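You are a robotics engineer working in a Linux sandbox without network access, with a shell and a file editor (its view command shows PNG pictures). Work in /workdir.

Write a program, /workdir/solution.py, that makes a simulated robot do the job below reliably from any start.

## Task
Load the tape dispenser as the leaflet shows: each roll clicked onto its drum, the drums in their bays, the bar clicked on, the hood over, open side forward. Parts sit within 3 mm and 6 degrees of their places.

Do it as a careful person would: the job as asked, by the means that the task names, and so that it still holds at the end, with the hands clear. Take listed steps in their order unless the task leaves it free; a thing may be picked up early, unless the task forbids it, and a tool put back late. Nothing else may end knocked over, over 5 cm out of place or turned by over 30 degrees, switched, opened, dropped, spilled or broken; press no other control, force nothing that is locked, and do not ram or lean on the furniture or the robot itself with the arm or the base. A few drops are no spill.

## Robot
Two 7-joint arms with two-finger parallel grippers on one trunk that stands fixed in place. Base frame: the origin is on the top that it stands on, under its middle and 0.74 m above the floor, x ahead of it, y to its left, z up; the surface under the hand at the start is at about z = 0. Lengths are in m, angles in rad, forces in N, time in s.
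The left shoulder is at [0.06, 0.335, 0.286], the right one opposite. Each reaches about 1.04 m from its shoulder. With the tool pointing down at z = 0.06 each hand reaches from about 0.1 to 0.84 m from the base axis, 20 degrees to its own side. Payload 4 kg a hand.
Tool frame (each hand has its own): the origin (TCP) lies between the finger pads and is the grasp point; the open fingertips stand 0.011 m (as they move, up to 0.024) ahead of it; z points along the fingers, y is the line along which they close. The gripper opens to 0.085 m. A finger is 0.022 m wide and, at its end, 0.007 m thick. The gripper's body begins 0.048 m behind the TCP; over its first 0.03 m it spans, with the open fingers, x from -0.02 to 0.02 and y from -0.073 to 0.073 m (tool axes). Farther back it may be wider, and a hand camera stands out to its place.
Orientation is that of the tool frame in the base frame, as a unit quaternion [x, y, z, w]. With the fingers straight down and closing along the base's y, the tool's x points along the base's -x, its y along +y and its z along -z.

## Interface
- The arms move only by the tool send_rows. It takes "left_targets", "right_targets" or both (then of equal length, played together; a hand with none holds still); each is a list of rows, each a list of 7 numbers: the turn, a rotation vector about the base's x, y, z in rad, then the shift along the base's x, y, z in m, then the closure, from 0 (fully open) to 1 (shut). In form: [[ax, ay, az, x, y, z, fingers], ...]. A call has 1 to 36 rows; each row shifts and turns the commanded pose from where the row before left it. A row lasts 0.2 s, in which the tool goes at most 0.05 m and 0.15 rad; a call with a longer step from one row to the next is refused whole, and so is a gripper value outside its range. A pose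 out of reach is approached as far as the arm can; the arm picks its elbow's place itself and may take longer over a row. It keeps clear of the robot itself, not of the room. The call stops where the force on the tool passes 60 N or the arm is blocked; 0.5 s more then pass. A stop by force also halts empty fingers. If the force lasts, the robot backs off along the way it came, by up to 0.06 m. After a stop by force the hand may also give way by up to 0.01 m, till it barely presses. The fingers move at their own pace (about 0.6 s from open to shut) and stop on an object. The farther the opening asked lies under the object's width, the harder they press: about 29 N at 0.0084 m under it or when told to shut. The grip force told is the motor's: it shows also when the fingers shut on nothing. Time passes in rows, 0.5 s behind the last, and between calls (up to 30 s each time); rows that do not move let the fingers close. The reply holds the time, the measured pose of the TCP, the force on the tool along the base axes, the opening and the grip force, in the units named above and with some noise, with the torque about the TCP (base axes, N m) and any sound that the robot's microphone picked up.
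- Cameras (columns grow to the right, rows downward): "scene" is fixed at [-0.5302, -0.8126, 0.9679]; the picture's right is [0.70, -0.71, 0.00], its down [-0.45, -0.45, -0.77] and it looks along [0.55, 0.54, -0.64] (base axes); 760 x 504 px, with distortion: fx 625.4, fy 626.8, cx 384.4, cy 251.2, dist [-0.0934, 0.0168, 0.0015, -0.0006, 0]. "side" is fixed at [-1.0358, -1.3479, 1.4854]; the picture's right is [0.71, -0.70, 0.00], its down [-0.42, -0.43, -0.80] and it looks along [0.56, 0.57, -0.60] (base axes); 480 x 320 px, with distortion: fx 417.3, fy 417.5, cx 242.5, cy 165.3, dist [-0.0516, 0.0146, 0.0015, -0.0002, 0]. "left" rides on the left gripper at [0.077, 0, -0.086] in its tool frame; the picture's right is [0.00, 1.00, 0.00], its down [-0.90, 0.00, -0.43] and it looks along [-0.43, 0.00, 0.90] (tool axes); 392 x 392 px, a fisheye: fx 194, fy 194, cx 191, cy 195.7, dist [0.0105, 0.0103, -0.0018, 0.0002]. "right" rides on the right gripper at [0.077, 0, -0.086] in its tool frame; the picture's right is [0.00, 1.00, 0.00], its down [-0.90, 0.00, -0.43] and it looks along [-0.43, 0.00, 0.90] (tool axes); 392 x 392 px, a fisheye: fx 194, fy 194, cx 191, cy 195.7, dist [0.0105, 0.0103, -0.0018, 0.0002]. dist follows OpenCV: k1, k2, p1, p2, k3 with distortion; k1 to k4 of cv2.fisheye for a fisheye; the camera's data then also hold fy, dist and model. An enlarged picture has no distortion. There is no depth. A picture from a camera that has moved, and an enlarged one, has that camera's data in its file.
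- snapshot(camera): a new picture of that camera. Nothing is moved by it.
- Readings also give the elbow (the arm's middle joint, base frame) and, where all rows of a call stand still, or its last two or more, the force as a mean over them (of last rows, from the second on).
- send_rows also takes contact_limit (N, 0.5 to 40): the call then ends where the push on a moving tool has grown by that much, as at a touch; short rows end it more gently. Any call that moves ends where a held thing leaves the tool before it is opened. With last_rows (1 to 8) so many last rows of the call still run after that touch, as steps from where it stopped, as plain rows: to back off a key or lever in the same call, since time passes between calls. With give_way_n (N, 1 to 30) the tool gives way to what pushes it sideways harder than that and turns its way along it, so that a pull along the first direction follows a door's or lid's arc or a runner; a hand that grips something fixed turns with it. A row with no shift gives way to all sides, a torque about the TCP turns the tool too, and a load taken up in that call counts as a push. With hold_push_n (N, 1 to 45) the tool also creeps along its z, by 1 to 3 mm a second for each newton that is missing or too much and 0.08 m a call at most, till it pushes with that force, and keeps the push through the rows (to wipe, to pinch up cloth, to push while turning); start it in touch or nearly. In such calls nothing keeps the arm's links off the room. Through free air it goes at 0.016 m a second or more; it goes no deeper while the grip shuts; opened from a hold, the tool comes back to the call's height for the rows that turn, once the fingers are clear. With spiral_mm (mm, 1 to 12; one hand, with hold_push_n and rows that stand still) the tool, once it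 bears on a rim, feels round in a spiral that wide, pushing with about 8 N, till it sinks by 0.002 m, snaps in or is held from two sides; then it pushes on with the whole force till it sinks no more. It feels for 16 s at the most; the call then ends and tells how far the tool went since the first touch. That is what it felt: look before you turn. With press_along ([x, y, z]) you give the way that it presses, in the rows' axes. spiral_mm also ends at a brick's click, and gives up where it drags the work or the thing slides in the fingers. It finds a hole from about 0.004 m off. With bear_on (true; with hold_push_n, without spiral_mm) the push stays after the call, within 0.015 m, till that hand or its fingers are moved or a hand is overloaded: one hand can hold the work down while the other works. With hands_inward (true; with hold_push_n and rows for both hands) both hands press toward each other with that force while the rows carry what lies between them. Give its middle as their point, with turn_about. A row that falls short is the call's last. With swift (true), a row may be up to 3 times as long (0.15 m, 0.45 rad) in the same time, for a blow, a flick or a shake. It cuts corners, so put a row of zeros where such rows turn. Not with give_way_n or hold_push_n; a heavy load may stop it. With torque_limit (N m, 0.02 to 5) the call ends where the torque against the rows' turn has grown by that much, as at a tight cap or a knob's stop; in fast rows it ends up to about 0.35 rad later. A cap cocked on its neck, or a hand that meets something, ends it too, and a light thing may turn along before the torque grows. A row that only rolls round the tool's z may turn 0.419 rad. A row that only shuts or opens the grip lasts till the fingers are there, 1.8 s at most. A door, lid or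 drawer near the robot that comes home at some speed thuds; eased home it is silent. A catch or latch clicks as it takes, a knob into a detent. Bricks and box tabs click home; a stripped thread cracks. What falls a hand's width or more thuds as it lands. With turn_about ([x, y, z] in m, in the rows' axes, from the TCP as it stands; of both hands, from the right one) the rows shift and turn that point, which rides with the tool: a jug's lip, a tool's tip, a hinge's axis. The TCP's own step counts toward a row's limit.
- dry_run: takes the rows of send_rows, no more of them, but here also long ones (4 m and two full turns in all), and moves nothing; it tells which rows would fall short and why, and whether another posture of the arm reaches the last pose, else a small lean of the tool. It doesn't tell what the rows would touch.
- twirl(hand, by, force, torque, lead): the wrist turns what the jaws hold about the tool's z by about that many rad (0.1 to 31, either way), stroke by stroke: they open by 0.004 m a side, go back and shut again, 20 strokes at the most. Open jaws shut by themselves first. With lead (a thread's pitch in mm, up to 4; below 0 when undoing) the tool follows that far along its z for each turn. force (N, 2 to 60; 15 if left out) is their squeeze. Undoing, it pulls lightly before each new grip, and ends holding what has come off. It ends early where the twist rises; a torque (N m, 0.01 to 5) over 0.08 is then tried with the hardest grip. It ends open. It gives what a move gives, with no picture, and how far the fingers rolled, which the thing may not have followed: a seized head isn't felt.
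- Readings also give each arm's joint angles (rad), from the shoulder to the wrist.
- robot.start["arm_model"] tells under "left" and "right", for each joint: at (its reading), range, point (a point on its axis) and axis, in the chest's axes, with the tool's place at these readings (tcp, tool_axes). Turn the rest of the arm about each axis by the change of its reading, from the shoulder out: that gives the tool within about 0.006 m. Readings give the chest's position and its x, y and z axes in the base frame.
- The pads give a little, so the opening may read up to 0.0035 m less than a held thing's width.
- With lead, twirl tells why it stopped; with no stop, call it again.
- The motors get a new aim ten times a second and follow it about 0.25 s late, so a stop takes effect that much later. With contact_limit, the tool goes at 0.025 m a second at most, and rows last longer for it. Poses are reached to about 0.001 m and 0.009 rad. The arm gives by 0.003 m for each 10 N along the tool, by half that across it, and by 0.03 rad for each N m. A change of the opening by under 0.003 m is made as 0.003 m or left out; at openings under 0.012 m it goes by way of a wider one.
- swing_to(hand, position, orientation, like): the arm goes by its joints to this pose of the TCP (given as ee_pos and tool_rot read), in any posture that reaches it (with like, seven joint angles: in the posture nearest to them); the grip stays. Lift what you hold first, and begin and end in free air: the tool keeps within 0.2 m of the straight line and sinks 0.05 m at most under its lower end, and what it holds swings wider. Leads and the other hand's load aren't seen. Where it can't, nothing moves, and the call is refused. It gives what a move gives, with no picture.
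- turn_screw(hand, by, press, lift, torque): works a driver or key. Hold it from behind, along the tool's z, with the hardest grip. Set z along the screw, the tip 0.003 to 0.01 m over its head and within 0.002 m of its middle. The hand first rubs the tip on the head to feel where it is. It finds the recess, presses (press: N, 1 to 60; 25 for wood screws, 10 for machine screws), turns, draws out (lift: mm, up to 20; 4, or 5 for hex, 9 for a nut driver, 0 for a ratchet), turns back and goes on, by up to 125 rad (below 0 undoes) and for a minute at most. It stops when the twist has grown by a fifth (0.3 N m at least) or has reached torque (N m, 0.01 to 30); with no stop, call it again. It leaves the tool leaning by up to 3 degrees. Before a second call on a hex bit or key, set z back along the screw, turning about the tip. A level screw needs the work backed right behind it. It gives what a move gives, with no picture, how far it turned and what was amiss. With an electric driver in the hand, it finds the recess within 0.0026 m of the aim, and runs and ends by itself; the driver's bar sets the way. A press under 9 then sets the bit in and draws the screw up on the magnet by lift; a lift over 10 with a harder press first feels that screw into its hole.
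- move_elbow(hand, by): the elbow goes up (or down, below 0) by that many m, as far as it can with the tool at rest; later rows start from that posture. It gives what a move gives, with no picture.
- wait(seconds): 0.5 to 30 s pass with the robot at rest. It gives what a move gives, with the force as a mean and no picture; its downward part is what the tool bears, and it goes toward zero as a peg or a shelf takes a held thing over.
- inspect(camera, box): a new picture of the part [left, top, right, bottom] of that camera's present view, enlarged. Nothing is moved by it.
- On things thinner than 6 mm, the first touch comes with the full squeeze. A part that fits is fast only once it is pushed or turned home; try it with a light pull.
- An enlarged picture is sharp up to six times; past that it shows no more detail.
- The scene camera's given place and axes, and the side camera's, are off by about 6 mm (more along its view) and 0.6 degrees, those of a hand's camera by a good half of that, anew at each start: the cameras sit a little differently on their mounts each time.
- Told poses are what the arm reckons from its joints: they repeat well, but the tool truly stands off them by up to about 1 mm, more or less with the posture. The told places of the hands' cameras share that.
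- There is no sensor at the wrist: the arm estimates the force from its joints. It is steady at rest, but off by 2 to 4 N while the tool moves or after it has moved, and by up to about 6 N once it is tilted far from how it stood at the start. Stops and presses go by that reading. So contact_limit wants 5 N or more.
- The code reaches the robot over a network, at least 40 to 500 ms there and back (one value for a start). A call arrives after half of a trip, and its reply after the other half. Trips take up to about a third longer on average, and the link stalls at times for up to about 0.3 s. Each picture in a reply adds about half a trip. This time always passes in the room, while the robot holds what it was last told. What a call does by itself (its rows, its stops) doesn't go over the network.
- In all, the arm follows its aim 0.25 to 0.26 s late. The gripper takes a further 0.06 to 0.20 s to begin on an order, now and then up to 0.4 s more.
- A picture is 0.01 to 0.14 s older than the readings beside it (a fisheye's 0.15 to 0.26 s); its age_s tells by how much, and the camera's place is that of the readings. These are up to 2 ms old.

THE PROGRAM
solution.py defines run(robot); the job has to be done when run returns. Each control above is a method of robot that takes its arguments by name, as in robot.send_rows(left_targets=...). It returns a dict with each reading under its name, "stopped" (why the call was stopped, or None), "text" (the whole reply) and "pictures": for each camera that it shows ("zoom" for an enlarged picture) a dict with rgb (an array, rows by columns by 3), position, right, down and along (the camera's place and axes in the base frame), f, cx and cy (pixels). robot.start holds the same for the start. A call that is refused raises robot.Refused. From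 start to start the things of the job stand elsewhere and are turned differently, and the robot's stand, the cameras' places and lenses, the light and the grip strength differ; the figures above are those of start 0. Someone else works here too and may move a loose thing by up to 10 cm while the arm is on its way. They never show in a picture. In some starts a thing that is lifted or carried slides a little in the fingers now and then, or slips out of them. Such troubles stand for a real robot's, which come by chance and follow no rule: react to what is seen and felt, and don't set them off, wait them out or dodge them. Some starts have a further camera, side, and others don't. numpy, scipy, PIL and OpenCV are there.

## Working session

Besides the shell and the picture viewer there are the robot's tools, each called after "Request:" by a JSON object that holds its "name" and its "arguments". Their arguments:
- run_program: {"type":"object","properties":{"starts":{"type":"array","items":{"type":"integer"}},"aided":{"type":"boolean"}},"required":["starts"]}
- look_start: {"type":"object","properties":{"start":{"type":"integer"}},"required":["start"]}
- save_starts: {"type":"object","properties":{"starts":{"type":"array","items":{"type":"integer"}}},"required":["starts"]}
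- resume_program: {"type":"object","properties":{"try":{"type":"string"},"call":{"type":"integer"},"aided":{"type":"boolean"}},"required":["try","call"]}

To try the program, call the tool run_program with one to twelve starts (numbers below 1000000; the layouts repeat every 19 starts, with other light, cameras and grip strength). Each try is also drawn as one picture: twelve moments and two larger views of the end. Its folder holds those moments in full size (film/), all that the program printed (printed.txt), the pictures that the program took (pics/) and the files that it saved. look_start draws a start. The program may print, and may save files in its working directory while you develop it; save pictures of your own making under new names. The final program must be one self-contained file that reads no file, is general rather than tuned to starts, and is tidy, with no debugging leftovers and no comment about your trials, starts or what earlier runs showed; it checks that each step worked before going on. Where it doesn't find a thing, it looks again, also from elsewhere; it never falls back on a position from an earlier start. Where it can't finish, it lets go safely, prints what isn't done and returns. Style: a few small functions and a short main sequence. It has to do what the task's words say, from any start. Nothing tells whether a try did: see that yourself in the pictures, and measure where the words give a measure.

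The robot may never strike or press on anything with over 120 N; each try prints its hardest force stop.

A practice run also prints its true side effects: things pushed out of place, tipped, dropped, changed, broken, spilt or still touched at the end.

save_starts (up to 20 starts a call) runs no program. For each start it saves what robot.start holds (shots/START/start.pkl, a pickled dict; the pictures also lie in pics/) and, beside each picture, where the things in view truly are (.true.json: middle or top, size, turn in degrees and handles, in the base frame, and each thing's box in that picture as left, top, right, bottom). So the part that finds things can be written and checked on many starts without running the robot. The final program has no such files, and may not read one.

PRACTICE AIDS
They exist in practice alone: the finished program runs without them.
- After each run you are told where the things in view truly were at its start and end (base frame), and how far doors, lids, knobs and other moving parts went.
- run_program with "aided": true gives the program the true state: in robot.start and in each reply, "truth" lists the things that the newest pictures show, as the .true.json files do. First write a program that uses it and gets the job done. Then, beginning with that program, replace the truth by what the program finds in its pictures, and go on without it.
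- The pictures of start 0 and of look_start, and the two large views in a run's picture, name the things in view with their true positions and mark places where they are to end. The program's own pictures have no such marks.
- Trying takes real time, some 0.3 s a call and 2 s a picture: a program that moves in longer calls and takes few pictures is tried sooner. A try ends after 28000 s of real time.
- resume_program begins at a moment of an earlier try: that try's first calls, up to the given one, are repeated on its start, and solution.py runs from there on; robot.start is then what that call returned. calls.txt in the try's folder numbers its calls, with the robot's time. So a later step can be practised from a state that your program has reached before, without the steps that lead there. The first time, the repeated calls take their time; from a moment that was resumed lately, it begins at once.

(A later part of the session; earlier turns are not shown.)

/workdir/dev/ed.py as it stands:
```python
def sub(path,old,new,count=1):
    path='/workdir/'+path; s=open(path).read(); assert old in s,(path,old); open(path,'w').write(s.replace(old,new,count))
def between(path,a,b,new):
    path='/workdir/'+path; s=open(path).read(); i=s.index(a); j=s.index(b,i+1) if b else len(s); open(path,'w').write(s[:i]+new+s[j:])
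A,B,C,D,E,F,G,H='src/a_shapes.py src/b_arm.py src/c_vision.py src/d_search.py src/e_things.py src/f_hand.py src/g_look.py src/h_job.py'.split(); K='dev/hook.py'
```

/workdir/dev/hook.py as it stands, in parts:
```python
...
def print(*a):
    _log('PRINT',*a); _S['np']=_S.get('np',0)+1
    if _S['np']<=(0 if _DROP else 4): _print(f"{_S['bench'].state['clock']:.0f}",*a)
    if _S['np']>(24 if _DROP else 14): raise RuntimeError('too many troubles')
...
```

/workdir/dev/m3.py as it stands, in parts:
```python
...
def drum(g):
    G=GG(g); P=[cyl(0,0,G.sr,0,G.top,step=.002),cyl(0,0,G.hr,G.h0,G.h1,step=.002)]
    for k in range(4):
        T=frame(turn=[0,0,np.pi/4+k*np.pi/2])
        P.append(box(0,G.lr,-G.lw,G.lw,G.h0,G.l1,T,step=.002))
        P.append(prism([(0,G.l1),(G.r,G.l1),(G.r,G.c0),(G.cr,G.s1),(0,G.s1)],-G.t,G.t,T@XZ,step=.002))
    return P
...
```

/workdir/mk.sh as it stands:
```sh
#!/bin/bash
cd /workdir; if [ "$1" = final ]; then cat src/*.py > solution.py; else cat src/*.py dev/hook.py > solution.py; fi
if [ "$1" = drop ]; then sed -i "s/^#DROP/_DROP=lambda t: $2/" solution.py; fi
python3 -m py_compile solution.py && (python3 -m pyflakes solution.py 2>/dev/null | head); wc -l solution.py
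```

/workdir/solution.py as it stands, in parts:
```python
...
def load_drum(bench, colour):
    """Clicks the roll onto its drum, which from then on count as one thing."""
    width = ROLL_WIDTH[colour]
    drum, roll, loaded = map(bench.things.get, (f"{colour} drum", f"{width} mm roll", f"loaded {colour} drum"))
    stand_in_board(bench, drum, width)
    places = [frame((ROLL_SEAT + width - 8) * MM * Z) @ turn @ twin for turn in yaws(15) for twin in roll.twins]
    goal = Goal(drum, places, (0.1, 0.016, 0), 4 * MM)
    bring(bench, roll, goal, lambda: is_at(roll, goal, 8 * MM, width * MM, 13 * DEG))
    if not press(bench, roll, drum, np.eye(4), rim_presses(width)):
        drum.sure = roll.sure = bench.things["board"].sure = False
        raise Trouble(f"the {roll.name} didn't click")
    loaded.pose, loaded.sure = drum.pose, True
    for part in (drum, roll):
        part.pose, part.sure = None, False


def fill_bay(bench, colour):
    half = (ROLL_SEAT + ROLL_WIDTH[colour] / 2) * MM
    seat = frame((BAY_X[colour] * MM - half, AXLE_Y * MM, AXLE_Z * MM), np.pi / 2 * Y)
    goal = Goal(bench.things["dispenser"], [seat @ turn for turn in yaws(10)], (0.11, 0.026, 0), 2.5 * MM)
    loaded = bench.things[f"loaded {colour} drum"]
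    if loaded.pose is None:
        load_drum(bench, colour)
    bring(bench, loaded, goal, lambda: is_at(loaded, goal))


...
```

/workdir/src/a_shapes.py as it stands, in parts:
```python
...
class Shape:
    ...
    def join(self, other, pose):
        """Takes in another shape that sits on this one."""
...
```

```bash
cd /workdir; grep -H "MOVED" runs/0[2-5]*/log.txt | python3 -c "
import sys,numpy as np
for l in sys.stdin:
    v=np.fromstring(l.split('[')[1].split(']')[0],sep=' ')
    if np.linalg.norm(v)>5: print(l.strip()[5:])
"; echo; grep -H "isn't where" runs/0[3-5]*/log.txt | cut -c6- | head -40
```

```text
025_start14/log.txt: 2375.1   MOVED leaflet [ -15. 1232.    0.]
025_start14/log.txt: 2449.9   MOVED leaflet [   15. -1232.     0.]
025_start16/log.txt: 1010.1   MOVED leaflet [  -6. 1198.    0.]
026_start27/log.txt:  128.2   MOVED leaflet [ -11. 1226.    0.]
026_start27/log.txt:  132.0   MOVED leaflet [   11. -1226.     0.]
026_start27/log.txt:  136.5   MOVED leaflet [ -11. 1226.    0.]
026_start27/log.txt:  136.5   MOVED leaflet [   11. -1226.     0.]
026_start27/log.txt:  136.5   MOVED leaflet [ -11. 1226.    0.]
026_start27/log.txt:  148.2   MOVED leaflet [   11. -1226.     0.]
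026_start27/log.txt:  148.2   MOVED leaflet [ -11. 1226.    0.]
026_start27/log.txt:  148.2   MOVED leaflet [   11. -1226.     0.]
026_start27/log.txt:  148.2   MOVED leaflet [ -11. 1226.    0.]
026_start27/log.txt:  155.6   MOVED leaflet [   11. -1226.     0.]
026_start27/log.txt:  155.6   MOVED leaflet [ -11. 1226.    0.]
026_start27/log.txt:  155.6   MOVED leaflet [   11. -1226.     0.]
026_start27/log.txt:  155.6   MOVED leaflet [ -11. 1226.    0.]
026_start27/log.txt:  182.4   MOVED leaflet [   11. -1226.     0.]
027_start30/log.txt: 1245.4   MOVED leaflet [ 5. -1.  0.]
029_start45/log.txt:  687.8   MOVED loading board [-6.  1.  0.]
033_start44/log.txt:  524.2   MOVED loading board [ 2. -5.  0.]
044_start54/log.txt:  321.5   MOVED leaflet [  -6. 1198.    0.]
044_start54/log.txt:  410.3   MOVED leaflet [    6. -1198.     0.]
048_start75/log.txt:  404.7   MOVED loading board [5. 1. 0.]
048_start75/log.txt:  406.4   MOVED loading board [-6.  1.  0.]
051_start94/log.txt:  325.6   MOVED loading board [6. 0. 0.]

030_start39/log.txt:  422.8 PRINT the red drum isn't where it was; trying again
033_start46/log.txt:  643.7 PRINT the blue drum isn't where it was; trying again
033_start47/log.txt:  468.8 PRINT the red drum isn't where it was; trying again
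037_start39/log.txt:  977.0 EXP trouble the red drum isn't where it was
037_start39/log.txt: 1963.0 EXP trouble the 24 mm roll isn't where it was
037_start39/log.txt: 2243.9 EXP trouble the 24 mm roll isn't where it was
037_start39/log.txt: 2516.5 EXP trouble the 24 mm roll isn't where it was
039_start51/log.txt:  395.6 PRINT the 24 mm roll isn't where it was; trying again
044_start54/log.txt:  617.4 PRINT the loaded yellow drum isn't where it was; trying again
044_start54/log.txt:    raise Trouble(f"the {thing.name} isn't where it was")
044_start54/log.txt:<run_path>.Trouble: the loaded yellow drum isn't where it was
044_start60/log.txt:  225.2 PRINT the 12 mm roll isn't where it was; trying again
045_start62/log.txt:  721.6 PRINT the hood isn't where it was; trying again
047_start69/log.txt:  377.5 PRINT the red drum isn't where it was; trying again
048_start82/log.txt:  857.1 PRINT the dispenser isn't where it was; beginning the step anew
051_start86/log.txt:  724.0 PRINT the blue drum isn't where it was; trying again
051_start87/log.txt:  772.9 PRINT the dispenser isn't where it was; trying again
```

```bash
cd /workdir; python3 - <<'E'
exec(open('/workdir/dev/ed.py').read())
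sub(H,"    loaded.pose, loaded.sure = drum.pose, True\n","    loaded.pose, loaded.sure, loaded.identified = drum.pose, True, True\n")
sub(H,"    if loaded.pose is None:\n","    if not loaded.identified:\n")
E
./mk.sh final; awk 'length>120' solution.py | wc -l; grep -n "open(\|truth\|pickle\|print(" solution.py; python3 -m pycodestyle --max-line-length=120 solution.py 2>&1 | head; cp solution.py dev/final_v1.py
```

```text
2009 solution.py
0
1853:            print(f"{trouble}; trying again")
1900:            print(f"{trouble}; beginning the step anew")
1912:                print(trouble)
2006:            print(f"Giving up: {trouble}. Not done: {', '.join(steps)}.")
python3.13: No module named pycodestyle
```

Request:
{"name": "run_program", "arguments": {"starts": [100,101,102,103,104,105,106,107,108,109]}}

```text
start 100: the program ran to its end; ended at 914 s after 493 calls; force stops 0; side effects: none; picture: runs/052_start100/film.png
truly, at the start (base frame, m): bench tape dispenser middle [0.261, -0.228, 0.042], turned 11.0 degrees; yellow drum middle [0.409, 0.193, 0.023], turned -100.0 degrees; red drum middle [0.252, 0.114, 0.025], turned -168.0 degrees; blue drum middle [0.374, -0.008, 0.035], turned -100.0 degrees; clear dust hood middle [0.385, -0.472, 0.068], turned -59.0 degrees; narrow tape roll middle [0.128, 0.124, 0.006], turned 105.0 degrees; medium tape roll middle [0.144, -0.009, 0.012], turned -156.0 degrees; wide tape roll middle [0.084, -0.471, 0.018], turned 128.0 degrees; tape rest bar middle [0.219, -0.681, 0.006], turned 127.0 degrees; leaflet middle [0.605, -0.277, 0.133], turned -88.0 degrees; loading board middle [0.391, 0.092, 0.007], turned -100.0 degrees
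truly, at the end (base frame, m): bench tape dispenser middle [0.261, -0.228, 0.042], turned 11.0 degrees; yellow drum middle [0.2, -0.223, 0.07], turned -79.0 degrees; red drum middle [0.247, -0.214, 0.07], turned -79.0 degrees; blue drum middle [0.306, -0.203, 0.07], turned -79.0 degrees; clear dust hood middle [0.259, -0.212, 0.082], turned 11.0 degrees; narrow tape roll middle [0.2, -0.223, 0.07], turned 101.0 degrees; medium tape roll middle [0.247, -0.214, 0.07], turned -79.0 degrees; wide tape roll middle [0.306, -0.203, 0.07], turned -79.0 degrees; tape rest bar middle [0.275, -0.297, 0.058], turned -169.0 degrees; leaflet middle [0.605, -0.277, 0.133], turned -88.0 degrees; loading board middle [0.392, 0.092, 0.007], turned -100.0 degrees

start 101: the program ran to its end; ended at 929 s after 509 calls; force stops 0; side effects: none; picture: runs/052_start101/film.png
truly, at the start (base frame, m): bench tape dispenser middle [0.268, -0.247, 0.042], turned 3.0 degrees; yellow drum middle [0.305, 0.142, 0.023], turned -90.0 degrees; red drum middle [0.501, 0.05, 0.025], turned 175.0 degrees; blue drum middle [0.305, -0.062, 0.035], turned -90.0 degrees; clear dust hood middle [0.299, -0.52, 0.068], turned -88.0 degrees; narrow tape roll middle [0.071, 0.208, 0.006], turned 2.0 degrees; medium tape roll middle [-0.003, -0.153, 0.012], turned -111.0 degrees; wide tape roll middle [0.105, -0.45, 0.018], turned -68.0 degrees; tape rest bar middle [0.111, -0.627, 0.006], turned -116.0 degrees; leaflet middle [0.528, -0.241, 0.133], turned -85.0 degrees; loading board middle [0.305, 0.04, 0.007], turned -90.0 degrees
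truly, at the end (base frame, m): bench tape dispenser middle [0.268, -0.247, 0.042], turned 3.0 degrees; yellow drum middle [0.207, -0.233, 0.07], turned -87.0 degrees; red drum middle [0.255, -0.232, 0.07], turned -87.0 degrees; blue drum middle [0.315, -0.229, 0.07], turned 93.0 degrees; clear dust hood middle [0.266, -0.231, 0.082], turned 2.0 degrees; narrow tape roll middle [0.207, -0.233, 0.07], turned 93.0 degrees; medium tape roll middle [0.255, -0.232, 0.07], turned -87.0 degrees; wide tape roll middle [0.315, -0.229, 0.07], turned -87.0 degrees; tape rest bar middle [0.271, -0.317, 0.058], turned 3.0 degrees; leaflet middle [0.528, -0.241, 0.133], turned -85.0 degrees; loading board middle [0.306, 0.04, 0.007], turned -90.0 degrees; sealed tape carton middle [0.56, 0.28, 0.055], turned -84.0 degrees
the hood slipped out; trying again
the hood isn't where it was; trying again

start 102: the program ran to its end; ended at 822 s after 479 calls; force stops 0; side effects: none; picture: runs/052_start102/film.png
truly, at the start (base frame, m): bench tape dispenser middle [0.503, 0.004, 0.042], turned 176.0 degrees; yellow drum middle [0.895, -0.035, 0.023], turned 172.0 degrees; red drum middle [0.783, -0.283, 0.025], turned -163.0 degrees; blue drum middle [0.612, 0.19, 0.031], turned -158.0 degrees; clear dust hood middle [0.181, 0.148, 0.068], turned 117.0 degrees; narrow tape roll middle [0.924, 0.185, 0.006], turned 50.0 degrees; medium tape roll middle [0.736, 0.251, 0.012], turned 100.0 degrees; wide tape roll middle [0.011, 0.123, 0.018], turned -154.0 degrees; tape rest bar middle [0.319, 0.084, 0.006], turned -104.0 degrees; leaflet middle [0.459, -0.248, 0.133], turned -173.0 degrees
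truly, at the end (base frame, m): bench tape dispenser middle [0.503, 0.004, 0.042], turned 176.0 degrees; yellow drum middle [0.562, -0.016, 0.07], turned 86.0 degrees; red drum middle [0.514, -0.013, 0.07], turned 86.0 degrees; blue drum middle [0.454, -0.008, 0.07], turned 86.0 degrees; clear dust hood middle [0.503, -0.01, 0.082], turned 176.0 degrees; narrow tape roll middle [0.562, -0.016, 0.07], turned 86.0 degrees; medium tape roll middle [0.514, -0.013, 0.07], turned -94.0 degrees; wide tape roll middle [0.454, -0.008, 0.07], turned -94.0 degrees; tape rest bar middle [0.508, 0.074, 0.058], turned -4.0 degrees; leaflet middle [0.459, -0.248, 0.133], turned -173.0 degrees; loading board middle [0.799, -0.022, 0.007], turned 172.0 degrees

start 103: the program ran to its end; ended at 827 s after 404 calls; force stops 0; side effects: none; picture: runs/052_start103/film.png
truly, at the start (base frame, m): bench tape dispenser middle [0.321, -0.28, 0.042], turned 176.0 degrees; yellow drum middle [0.396, 0.127, 0.023], turned -90.0 degrees; red drum middle [0.397, 0.025, 0.029], turned -90.0 degrees; blue drum middle [0.397, -0.077, 0.035], turned -90.0 degrees; clear dust hood middle [0.369, -0.561, 0.068], turned -5.0 degrees; narrow tape roll middle [0.121, 0.1, 0.006], turned -51.0 degrees; medium tape roll middle [0.238, -0.073, 0.012], turned 120.0 degrees; wide tape roll middle [0.157, -0.468, 0.018], turned 29.0 degrees; tape rest bar middle [0.172, -0.734, 0.006], turned -130.0 degrees; loading board middle [0.397, 0.025, 0.007], turned -90.0 degrees; leaflet middle [0.598, -0.307, 0.133], turned -89.0 degrees; sealed tape carton middle [0.61, 0.23, 0.055], turned -84.0 degrees
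truly, at the end (base frame, m): bench tape dispenser middle [0.321, -0.28, 0.042], turned 176.0 degrees; yellow drum middle [0.379, -0.301, 0.07], turned 86.0 degrees; red drum middle [0.332, -0.297, 0.07], turned 86.0 degrees; blue drum middle [0.272, -0.293, 0.07], turned -95.0 degrees; clear dust hood middle [0.319, -0.297, 0.082], turned 176.0 degrees; narrow tape roll middle [0.379, -0.301, 0.07], turned 86.0 degrees; medium tape roll middle [0.332, -0.297, 0.07], turned -94.0 degrees; wide tape roll middle [0.272, -0.293, 0.07], turned 85.0 degrees; tape rest bar middle [0.326, -0.211, 0.058], turned -4.0 degrees; leaflet middle [0.598, -0.307, 0.133], turned -89.0 degrees; loading board middle [0.397, 0.025, 0.007], turned -90.0 degrees

start 104: the program ran to its end; ended at 986 s after 539 calls; force stops 0; side effects: none; picture: runs/052_start104/film.png
truly, at the start (base frame, m): bench tape dispenser middle [0.355, 0.132, 0.042], turned 179.0 degrees; yellow drum middle [0.355, 0.492, 0.023], turned -90.0 degrees; red drum middle [0.523, 0.401, 0.025], turned -57.0 degrees; blue drum middle [0.246, 0.343, 0.031], turned -116.0 degrees; clear dust hood middle [0.351, -0.086, 0.068], turned -91.0 degrees; narrow tape roll middle [0.128, 0.521, 0.006], turned -116.0 degrees; medium tape roll middle [0.094, 0.168, 0.012], turned 132.0 degrees; wide tape roll middle [0.126, -0.036, 0.018], turned 99.0 degrees; tape rest bar middle [0.253, -0.294, 0.006], turned -48.0 degrees; leaflet middle [0.598, 0.071, 0.133], turned -90.0 degrees; loading board middle [0.355, 0.39, 0.007], turned -90.0 degrees
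truly, at the end (base frame, m): bench tape dispenser middle [0.355, 0.132, 0.042], turned 179.0 degrees; yellow drum middle [0.415, 0.114, 0.07], turned -91.0 degrees; red drum middle [0.367, 0.116, 0.07], turned -91.0 degrees; blue drum middle [0.307, 0.117, 0.07], turned -91.0 degrees; clear dust hood middle [0.356, 0.116, 0.082], turned 179.0 degrees; narrow tape roll middle [0.415, 0.114, 0.07], turned 89.0 degrees; medium tape roll middle [0.367, 0.116, 0.07], turned -91.0 degrees; wide tape roll middle [0.307, 0.117, 0.07], turned 89.0 degrees; tape rest bar middle [0.357, 0.202, 0.058], turned -1.0 degrees; leaflet middle [0.598, 0.071, 0.133], turned -90.0 degrees; loading board middle [0.355, 0.391, 0.007], turned -90.0 degrees
the 12 mm roll slipped out; trying again

start 105: the program ran to its end; ended at 860 s after 416 calls; force stops 0; side effects: none; picture: runs/052_start105/film.png
truly, at the start (base frame, m): bench tape dispenser middle [0.245, 0.057, 0.042], turned -53.0 degrees; yellow drum middle [0.42, 0.481, 0.023], turned -89.0 degrees; red drum middle [0.421, 0.379, 0.029], turned -89.0 degrees; blue drum middle [0.422, 0.277, 0.035], turned -89.0 degrees; clear dust hood middle [0.36, -0.2, 0.068], turned 147.0 degrees; narrow tape roll middle [0.108, 0.448, 0.006], turned 174.0 degrees; medium tape roll middle [0.168, 0.317, 0.012], turned -86.0 degrees; wide tape roll middle [0.085, -0.195, 0.018], turned -143.0 degrees; tape rest bar middle [0.328, -0.372, 0.006], turned 26.0 degrees; leaflet middle [0.588, 0.115, 0.133], turned -90.0 degrees; loading board middle [0.421, 0.379, 0.007], turned -89.0 degrees
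truly, at the end (base frame, m): bench tape dispenser middle [0.245, 0.057, 0.042], turned -53.0 degrees; yellow drum middle [0.222, 0.114, 0.07], turned 37.0 degrees; red drum middle [0.251, 0.076, 0.07], turned -143.0 degrees; blue drum middle [0.288, 0.029, 0.07], turned -143.0 degrees; clear dust hood middle [0.258, 0.067, 0.082], turned -53.0 degrees; narrow tape roll middle [0.222, 0.114, 0.07], turned -143.0 degrees; medium tape roll middle [0.251, 0.076, 0.07], turned 37.0 degrees; wide tape roll middle [0.288, 0.029, 0.07], turned -143.0 degrees; tape rest bar middle [0.19, 0.015, 0.058], turned 127.0 degrees; leaflet middle [0.588, 0.115, 0.133], turned -90.0 degrees; loading board middle [0.421, 0.378, 0.007], turned -90.0 degrees

start 106: the program ran to its end; ended at 739 s after 443 calls; force stops 0; side effects: none; picture: runs/052_start106/film.png
truly, at the start (base frame, m): bench tape dispenser middle [0.291, 0.298, 0.042], turned -88.0 degrees; yellow drum middle [0.361, 0.729, 0.023], turned -82.0 degrees; red drum middle [0.376, 0.628, 0.029], turned -82.0 degrees; blue drum middle [0.39, 0.527, 0.035], turned -82.0 degrees; clear dust hood middle [0.435, -0.03, 0.068], turned -13.0 degrees; narrow tape roll middle [0.105, 0.714, 0.006], turned -133.0 degrees; medium tape roll middle [0.158, 0.557, 0.012], turned 46.0 degrees; wide tape roll middle [0.213, 0.069, 0.018], turned 66.0 degrees; tape rest bar middle [0.172, -0.101, 0.006], turned 4.0 degrees; loading board middle [0.376, 0.628, 0.007], turned -82.0 degrees; leaflet middle [0.588, 0.33, 0.133], turned -97.0 degrees
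truly, at the end (base frame, m): bench tape dispenser middle [0.291, 0.298, 0.042], turned -88.0 degrees; yellow drum middle [0.304, 0.358, 0.07], turned -178.0 degrees; red drum middle [0.306, 0.311, 0.07], turned 3.0 degrees; blue drum middle [0.309, 0.25, 0.07], turned 3.0 degrees; clear dust hood middle [0.307, 0.299, 0.082], turned -88.0 degrees; narrow tape roll middle [0.304, 0.358, 0.07], turned -178.0 degrees; medium tape roll middle [0.306, 0.311, 0.07], turned -177.0 degrees; wide tape roll middle [0.309, 0.25, 0.07], turned -177.0 degrees; tape rest bar middle [0.221, 0.295, 0.058], turned -88.0 degrees; leaflet middle [0.588, 0.33, 0.133], turned -97.0 degrees; loading board middle [0.375, 0.631, 0.007], turned -82.0 degrees

start 107: the program ran to its end; ended at 869 s after 469 calls; force stops 0; side effects: none; picture: runs/052_start107/film.png
truly, at the start (base frame, m): bench tape dispenser middle [0.219, 0.088, 0.042], turned 173.0 degrees; yellow drum middle [0.364, 0.53, 0.023], turned -92.0 degrees; red drum middle [0.195, 0.55, 0.025], turned -99.0 degrees; blue drum middle [0.356, 0.326, 0.035], turned -92.0 degrees; clear dust hood middle [0.355, -0.144, 0.068], turned -86.0 degrees; narrow tape roll middle [0.213, 0.336, 0.006], turned -139.0 degrees; medium tape roll middle [0.022, 0.19, 0.012], turned -89.0 degrees; wide tape roll middle [0.224, -0.086, 0.018], turned -13.0 degrees; tape rest bar middle [0.211, -0.259, 0.006], turned 66.0 degrees; leaflet middle [0.577, 0.182, 0.133], turned -95.0 degrees; sealed tape carton middle [0.61, 0.63, 0.055], turned -84.0 degrees; loading board middle [0.36, 0.428, 0.007], turned -92.0 degrees
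truly, at the end (base frame, m): bench tape dispenser middle [0.219, 0.088, 0.042], turned 173.0 degrees; yellow drum middle [0.277, 0.064, 0.07], turned -98.0 degrees; red drum middle [0.229, 0.071, 0.07], turned -97.0 degrees; blue drum middle [0.169, 0.078, 0.07], turned 83.0 degrees; clear dust hood middle [0.216, 0.072, 0.082], turned 173.0 degrees; narrow tape roll middle [0.277, 0.064, 0.07], turned -98.0 degrees; medium tape roll middle [0.229, 0.071, 0.07], turned -97.0 degrees; wide tape roll middle [0.169, 0.078, 0.07], turned 83.0 degrees; tape rest bar middle [0.228, 0.157, 0.058], turned -7.0 degrees; loading board middle [0.36, 0.429, 0.007], turned -93.0 degrees; leaflet middle [0.577, 0.182, 0.133], turned -95.0 degrees
the 24 mm roll slipped out; trying again

start 108: the program ran to its end; ended at 813 s after 477 calls; force stops 1, the hardest at 60 N; side effects: none; picture: runs/052_start108/film.png
truly, at the start (base frame, m): bench tape dispenser middle [0.225, 0.008, 0.042], turned 8.0 degrees; yellow drum middle [0.37, 0.41, 0.023], turned -93.0 degrees; red drum middle [0.406, 0.057, 0.025], turned 16.0 degrees; blue drum middle [0.358, 0.207, 0.035], turned -93.0 degrees; clear dust hood middle [0.448, -0.298, 0.068], turned -86.0 degrees; narrow tape roll middle [0.199, 0.349, 0.006], turned 144.0 degrees; medium tape roll middle [0.12, 0.185, 0.012], turned -64.0 degrees; wide tape roll middle [0.321, -0.264, 0.018], turned -95.0 degrees; tape rest bar middle [0.211, -0.414, 0.006], turned 121.0 degrees; leaflet middle [0.603, 0.036, 0.133], turned -87.0 degrees
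truly, at the end (base frame, m): bench tape dispenser middle [0.225, 0.008, 0.042], turned 8.0 degrees; yellow drum middle [0.163, 0.017, 0.07], turned -83.0 degrees; red drum middle [0.211, 0.023, 0.07], turned -82.0 degrees; blue drum middle [0.271, 0.031, 0.07], turned -82.0 degrees; clear dust hood middle [0.224, 0.025, 0.082], turned 8.0 degrees; narrow tape roll middle [0.163, 0.017, 0.07], turned 97.0 degrees; medium tape roll middle [0.211, 0.023, 0.07], turned 98.0 degrees; wide tape roll middle [0.271, 0.031, 0.07], turned -82.0 degrees; tape rest bar middle [0.234, -0.061, 0.058], turned -172.0 degrees; loading board middle [0.365, 0.308, 0.007], turned -94.0 degrees; leaflet middle [0.603, 0.036, 0.133], turned -87.0 degrees
the 36 mm roll slipped out; trying again

start 109: the program ran to its end; ended at 806 s after 449 calls; force stops 0; side effects: none; picture: runs/052_start109/film.png
truly, at the start (base frame, m): bench tape dispenser middle [0.37, -0.01, 0.042], turned -86.0 degrees; yellow drum middle [0.377, 0.415, 0.023], turned -82.0 degrees; red drum middle [0.391, 0.314, 0.029], turned -82.0 degrees; blue drum middle [0.214, 0.11, 0.031], turned -118.0 degrees; clear dust hood middle [0.419, -0.241, 0.068], turned 96.0 degrees; narrow tape roll middle [0.19, 0.393, 0.006], turned -79.0 degrees; medium tape roll middle [0.014, 0.199, 0.012], turned -1.0 degrees; wide tape roll middle [0.181, -0.051, 0.018], turned 49.0 degrees; tape rest bar middle [0.267, -0.501, 0.006], turned 93.0 degrees; leaflet middle [0.603, -0.012, 0.133], turned -88.0 degrees; loading board middle [0.391, 0.314, 0.007], turned -82.0 degrees
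truly, at the end (base frame, m): bench tape dispenser middle [0.37, -0.01, 0.042], turned -86.0 degrees; yellow drum middle [0.382, 0.052, 0.07], turned 4.0 degrees; red drum middle [0.386, 0.003, 0.07], turned 4.0 degrees; blue drum middle [0.39, -0.057, 0.07], turned 4.0 degrees; clear dust hood middle [0.387, -0.009, 0.082], turned -86.0 degrees; narrow tape roll middle [0.382, 0.052, 0.07], turned 4.0 degrees; medium tape roll middle [0.386, 0.003, 0.07], turned 4.0 degrees; wide tape roll middle [0.39, -0.057, 0.07], turned -176.0 degrees; tape rest bar middle [0.3, -0.015, 0.058], turned 94.0 degrees; leaflet middle [0.603, -0.012, 0.133], turned -88.0 degrees; loading board middle [0.391, 0.314, 0.007], turned -82.0 degrees
```

```bash
cd /workdir; ls runs/052_start108; grep -n -i "stop\|force" runs/052_start108/calls.txt | head; head -5 runs/052_start108/calls.txt; cat runs/052_start108/printed.txt; ls runs/052_start108/pics | head -8; ls runs/052_start108/pics | wc -l; ls runs/052_start108/film
```

```text
calls.txt
film
film.png
pics
printed.txt
solution.py
1 1.5 s send_rows
2 2.3 s send_rows
3 4.2 s swing_to
4 4.2 s snapshot
5 8.0 s swing_to
the 36 mm roll slipped out; trying again
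000_left.json
000_left.png
000_right.json
000_right.png
000_scene.json
000_scene.png
000_side.json
000_side.png
250
00_0s.png
01_30s.png
02_75s.png
03_113s.png
04_153s.png
05_195s.png
06_250s.png
07_316s.png
08_393s.png
09_542s.png
10_674s.png
11_813s.png
```

View /workdir/runs/052_start108/film.png

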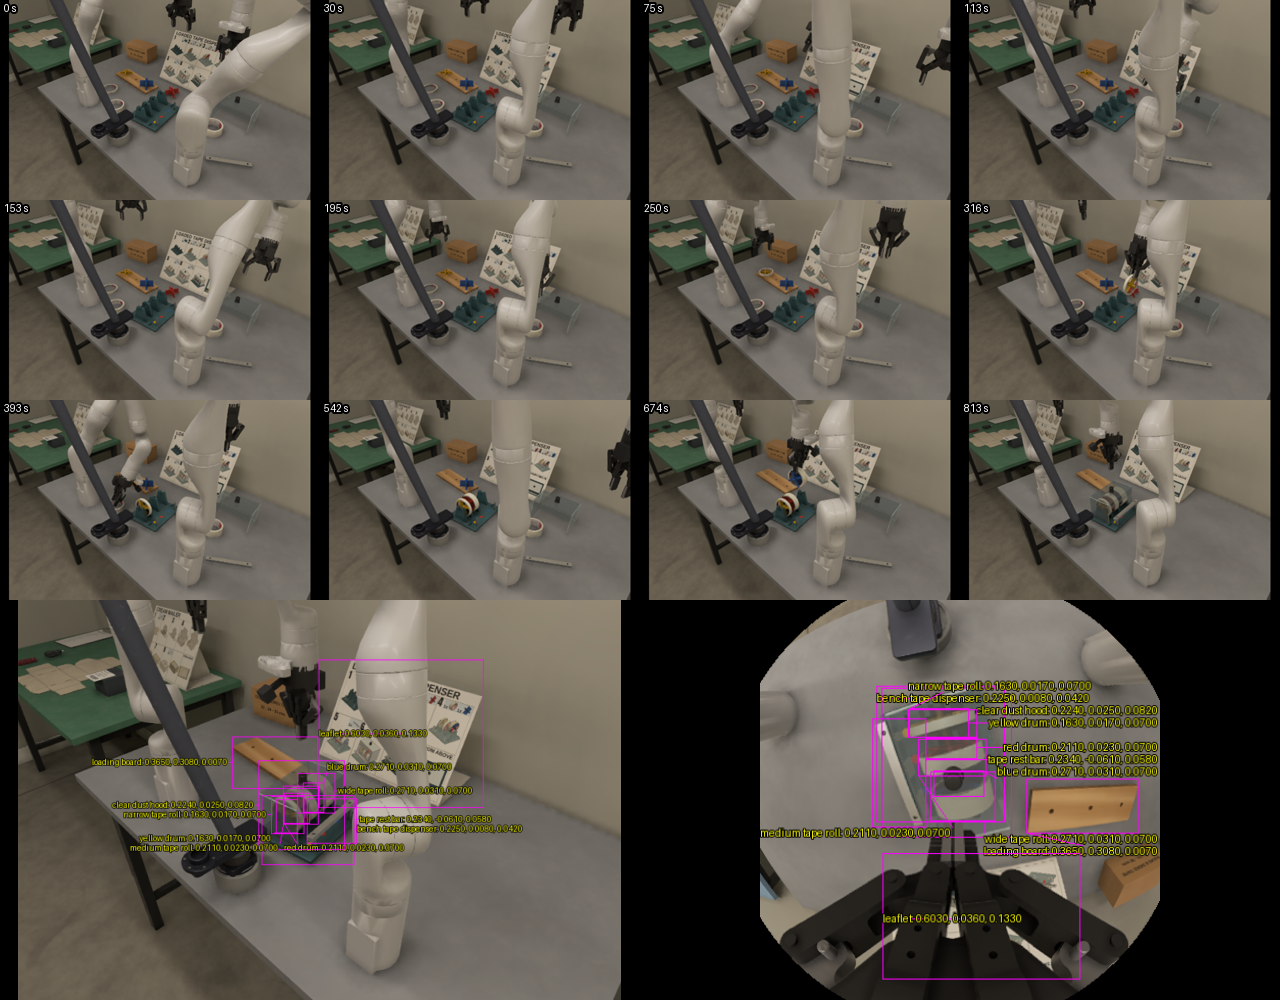

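```bash
cd /workdir; python3 - <<'E'
L=[l.split() for l in open('runs/052_start108/calls.txt')]
p=0;out=[]
for l in L:
    t=float(l[1]); out.append(f"{l[0]}:{l[3][:2] if l[3]!='swing_to' else 'SW'}{t-p:.1f}" if l[3] not in('inspect','snapshot') else f"[{t:.0f}]"); p=t
print(' '.join(out[95:]))
print({tuple(l[4:]) for l in L})
E
./mk.sh
```

```text
96:se1.3 97:se1.5 98:se1.0 99:se1.5 100:se1.0 101:se1.6 102:se0.9 103:se1.6 104:se1.5 105:se2.2 106:SW3.9 107:se0.7 [227] [227] 110:se0.8 111:se7.4 [235] [235] 114:se2.1 115:se1.0 116:se1.7 117:se1.2 [241] 119:se1.5 120:SW3.8 121:SW3.7 122:se1.1 [252] 124:se1.2 125:se4.5 126:se2.2 127:se0.7 128:se1.1 129:se2.3 130:SW1.3 131:se0.8 [266] 133:se2.1 [268] 135:se0.8 136:se1.6 137:se1.1 138:se1.4 139:se2.1 140:SW8.3 [283] 142:se1.3 143:SW3.6 144:SW3.6 145:SW3.6 146:se0.9 [296] 148:se1.6 [298] 150:se0.8 151:se1.6 152:se1.1 153:se1.5 154:se1.8 155:SW3.9 156:SW3.5 157:SW3.5 158:SW3.4 159:se0.7 [320] [320] 162:se1.3 163:se0.7 164:se0.8 165:se7.3 [330] [330] 168:se1.0 169:se3.1 170:se1.1 171:se1.8 172:se1.1 [338] 174:se4.1 175:SW2.7 176:se0.8 [346] 178:se1.9 [348] 180:se0.9 181:se1.3 182:se1.0 183:se1.5 184:se2.2 185:SW4.1 186:se0.7 [360] [360] 189:se0.8 190:se0.8 191:se0.7 192:se7.8 [370] [370] 195:se1.0 196:se1.3 197:se1.6 198:se1.3 199:se1.8 200:se1.2 [379] 202:se3.2 203:SW3.0 204:SW1.6 205:SW3.0 206:se0.8 [390] 208:se1.9 [392] 210:se0.9 211:se1.4 212:se0.9 213:se1.6 214:se2.1 215:SW4.8 216:se0.8 [405] [405] 219:se1.0 220:se0.7 221:se0.8 222:se7.3 [415] [415] 225:se0.9 226:se0.8 227:se0.7 228:se2.0 229:se1.9 230:se1.2 231:se1.5 232:se1.2 [425] 234:se1.7 235:SW2.3 236:se0.9 [430] 238:se1.0 239:se4.7 240:se1.5 241:se1.3 242:se2.4 243:SW1.3 244:se0.8 [443] 246:se2.1 [445] 248:se1.1 249:se1.6 250:se0.9 251:se1.6 252:se2.3 253:SW7.7 254:SW2.6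 255:SW2.5 [466] 257:se1.2 258:SW4.1 259:SW4.0 260:se0.8 [476] 262:se1.6 [478] 264:se0.9 265:se1.5 266:se1.2 267:se1.1 268:se1.8 269:SW4.0 270:SW8.5 271:SW3.0 272:SW3.0 273:se0.7 [503] [504] 276:se1.0 277:se0.8 278:se0.7 279:se7.4 [513] [514] 282:se0.9 283:se0.8 284:se2.1 285:se1.9 286:se1.1 [521] [521] 289:se1.0 290:se0.8 291:se1.7 292:se1.0 293:se1.7 294:se1.2 [528] 296:se6.9 297:SW3.5 298:SW3.3 299:SW3.3 300:SW3.4 301:se0.8 [549] 303:se1.9 [551] 305:se1.0 306:se1.5 307:se1.0 308:se1.5 309:se2.1 310:SW5.4 311:se0.8 [565] [565] 314:se3.7 315:SW4.0 316:se0.8 [573] 318:se1.9 [575] 320:se1.0 321:se1.6 322:se0.9 323:se1.4 324:se2.2 325:SW5.4 326:se0.8 [589] [589] 329:se0.8 330:se0.8 331:se0.7 332:se7.2 [598] [598] 335:se0.8 336:se0.8 337:se0.8 338:se1.7 339:se2.8 340:se1.1 341:se1.8 342:se1.1 [610] 344:se2.7 345:SW1.2 346:se1.2 [615] 348:se1.1 349:se4.7 350:se1.6 351:se0.7 352:se1.2 353:se3.2 354:SW1.4 355:se0.7 [629] 357:se2.1 [631] 359:se0.9 360:se1.3 361:se1.2 362:se1.6 363:se2.1 364:SW7.9 [646] 366:se1.2 367:SW3.8 368:se0.8 [652] 370:se1.5 [654] 372:se0.8 373:se1.6 374:se1.6 375:se1.0 376:se1.7 377:SW3.4 378:SW3.7 379:SW3.4 380:SW3.4 381:se0.8 [675] [676] 384:se1.0 385:se0.7 386:se0.9 387:se7.5 [686] [686] 390:se1.0 391:se0.8 392:se0.7 393:se2.8 394:se1.1 395:se1.8 396:se1.1 [695] 398:se1.6 399:SW4.0 400:SW4.0 401:se0.7 [706] 403:se1.8 [708] 405:se0.8 406:se1.4 407:se0.9 408:se1.6 409:se2.2 410:SW4.7 411:SW1.3 412:se0.7 [721] [721] 415:se1.0 416:se0.8 417:se0.8 418:se5.9 [730] [730] 421:se0.9 422:se0.8 423:se0.7 424:se2.4 425:se0.9 426:se1.8 427:se1.2 [739] 429:se1.4 430:SW4.2 431:se1.1 [746] 433:se1.2 434:se4.6 435:se2.2 436:se1.0 437:se1.1 438:se2.7 439:SW3.0 440:se0.8 [762] 442:se2.1 [764] 444:se0.8 445:se1.6 446:se1.1 447:se1.3 448:se2.2 449:SW4.9 450:SW1.5 451:se0.8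 [779] [779] 454:se1.0 455:se0.7 456:se0.8 457:se3.7 [785] [786] 460:se1.0 461:se0.8 462:se0.7 463:se6.0 [794] [794] 466:se2.5 467:se0.9 468:se1.8 469:se1.2 [801] 471:se2.5 472:SW1.2 473:se1.0 [806] 475:se1.1 476:se4.8 477:se1.6
{()}
2107 solution.py
```

Request:
{"name": "run_program", "arguments": {"starts": [108,101], "aided": true}}

```text
start 108: the program ran to its end; ended at 1075 s after 562 calls; force stops 0; side effects: none; picture: runs/053_start108/film.png
truly, at the start (base frame, m): bench tape dispenser middle [0.225, 0.008, 0.042], turned 8.0 degrees; yellow drum middle [0.37, 0.41, 0.023], turned -93.0 degrees; red drum middle [0.406, 0.057, 0.025], turned 16.0 degrees; blue drum middle [0.358, 0.207, 0.035], turned -93.0 degrees; clear dust hood middle [0.448, -0.298, 0.068], turned -86.0 degrees; narrow tape roll middle [0.199, 0.349, 0.006], turned 144.0 degrees; medium tape roll middle [0.12, 0.185, 0.012], turned -64.0 degrees; wide tape roll middle [0.321, -0.264, 0.018], turned -95.0 degrees; tape rest bar middle [0.211, -0.414, 0.006], turned 121.0 degrees; leaflet middle [0.603, 0.036, 0.133], turned -87.0 degrees
truly, at the end (base frame, m): bench tape dispenser middle [0.225, 0.008, 0.042], turned 8.0 degrees; yellow drum middle [0.164, 0.017, 0.07], turned 98.0 degrees; red drum middle [0.211, 0.022, 0.07], turned 98.0 degrees; blue drum middle [0.271, 0.031, 0.07], turned 98.0 degrees; clear dust hood middle [0.448, -0.298, 0.068], turned -86.0 degrees; narrow tape roll middle [0.164, 0.017, 0.07], turned -82.0 degrees; medium tape roll middle [0.211, 0.022, 0.07], turned 98.0 degrees; wide tape roll middle [0.271, 0.031, 0.07], turned 98.0 degrees; tape rest bar middle [0.193, -0.429, 0.008], turned 117.0 degrees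; loading board middle [0.365, 0.309, 0.007], turned -94.0 degrees
328 the red drum isn't where it was; trying again
403 the red drum slipped out; trying again
709 the loaded blue drum slipped out; trying again
788 the loaded blue drum slipped out; trying again
EXC RuntimeError('too many troubles')
troubles 15

start 101: the program ran to its end; ended at 840 s after 464 calls; force stops 0; side effects: none; picture: runs/053_start101/film.png
truly, at the start (base frame, m): bench tape dispenser middle [0.268, -0.247, 0.042], turned 3.0 degrees; yellow drum middle [0.305, 0.142, 0.023], turned -90.0 degrees; red drum middle [0.501, 0.05, 0.025], turned 175.0 degrees; blue drum middle [0.305, -0.062, 0.035], turned -90.0 degrees; clear dust hood middle [0.299, -0.52, 0.068], turned -88.0 degrees; narrow tape roll middle [0.071, 0.208, 0.006], turned 2.0 degrees; medium tape roll middle [-0.003, -0.153, 0.012], turned -111.0 degrees; wide tape roll middle [0.105, -0.45, 0.018], turned -68.0 degrees; tape rest bar middle [0.111, -0.627, 0.006], turned -116.0 degrees; leaflet middle [0.528, -0.241, 0.133], turned -85.0 degrees; loading board middle [0.305, 0.04, 0.007], turned -90.0 degrees
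truly, at the end (base frame, m): bench tape dispenser middle [0.268, -0.247, 0.042], turned 3.0 degrees; yellow drum middle [0.207, -0.234, 0.07], turned 93.0 degrees; red drum middle [0.255, -0.232, 0.07], turned 93.0 degrees; blue drum middle [0.314, -0.228, 0.07], turned 93.0 degrees; clear dust hood middle [0.268, -0.23, 0.082], turned 3.0 degrees; narrow tape roll middle [0.207, -0.234, 0.07], turned -87.0 degrees; medium tape roll middle [0.255, -0.232, 0.07], turned 93.0 degrees; wide tape roll middle [0.314, -0.228, 0.07], turned 93.0 degrees; tape rest bar middle [0.271, -0.317, 0.058], turned 3.0 degrees; leaflet middle [0.528, -0.241, 0.133], turned -85.0 degrees; loading board middle [0.306, 0.04, 0.007], turned -90.0 degrees; sealed tape carton middle [0.56, 0.28, 0.055], turned -84.0 degrees
troubles 0
```

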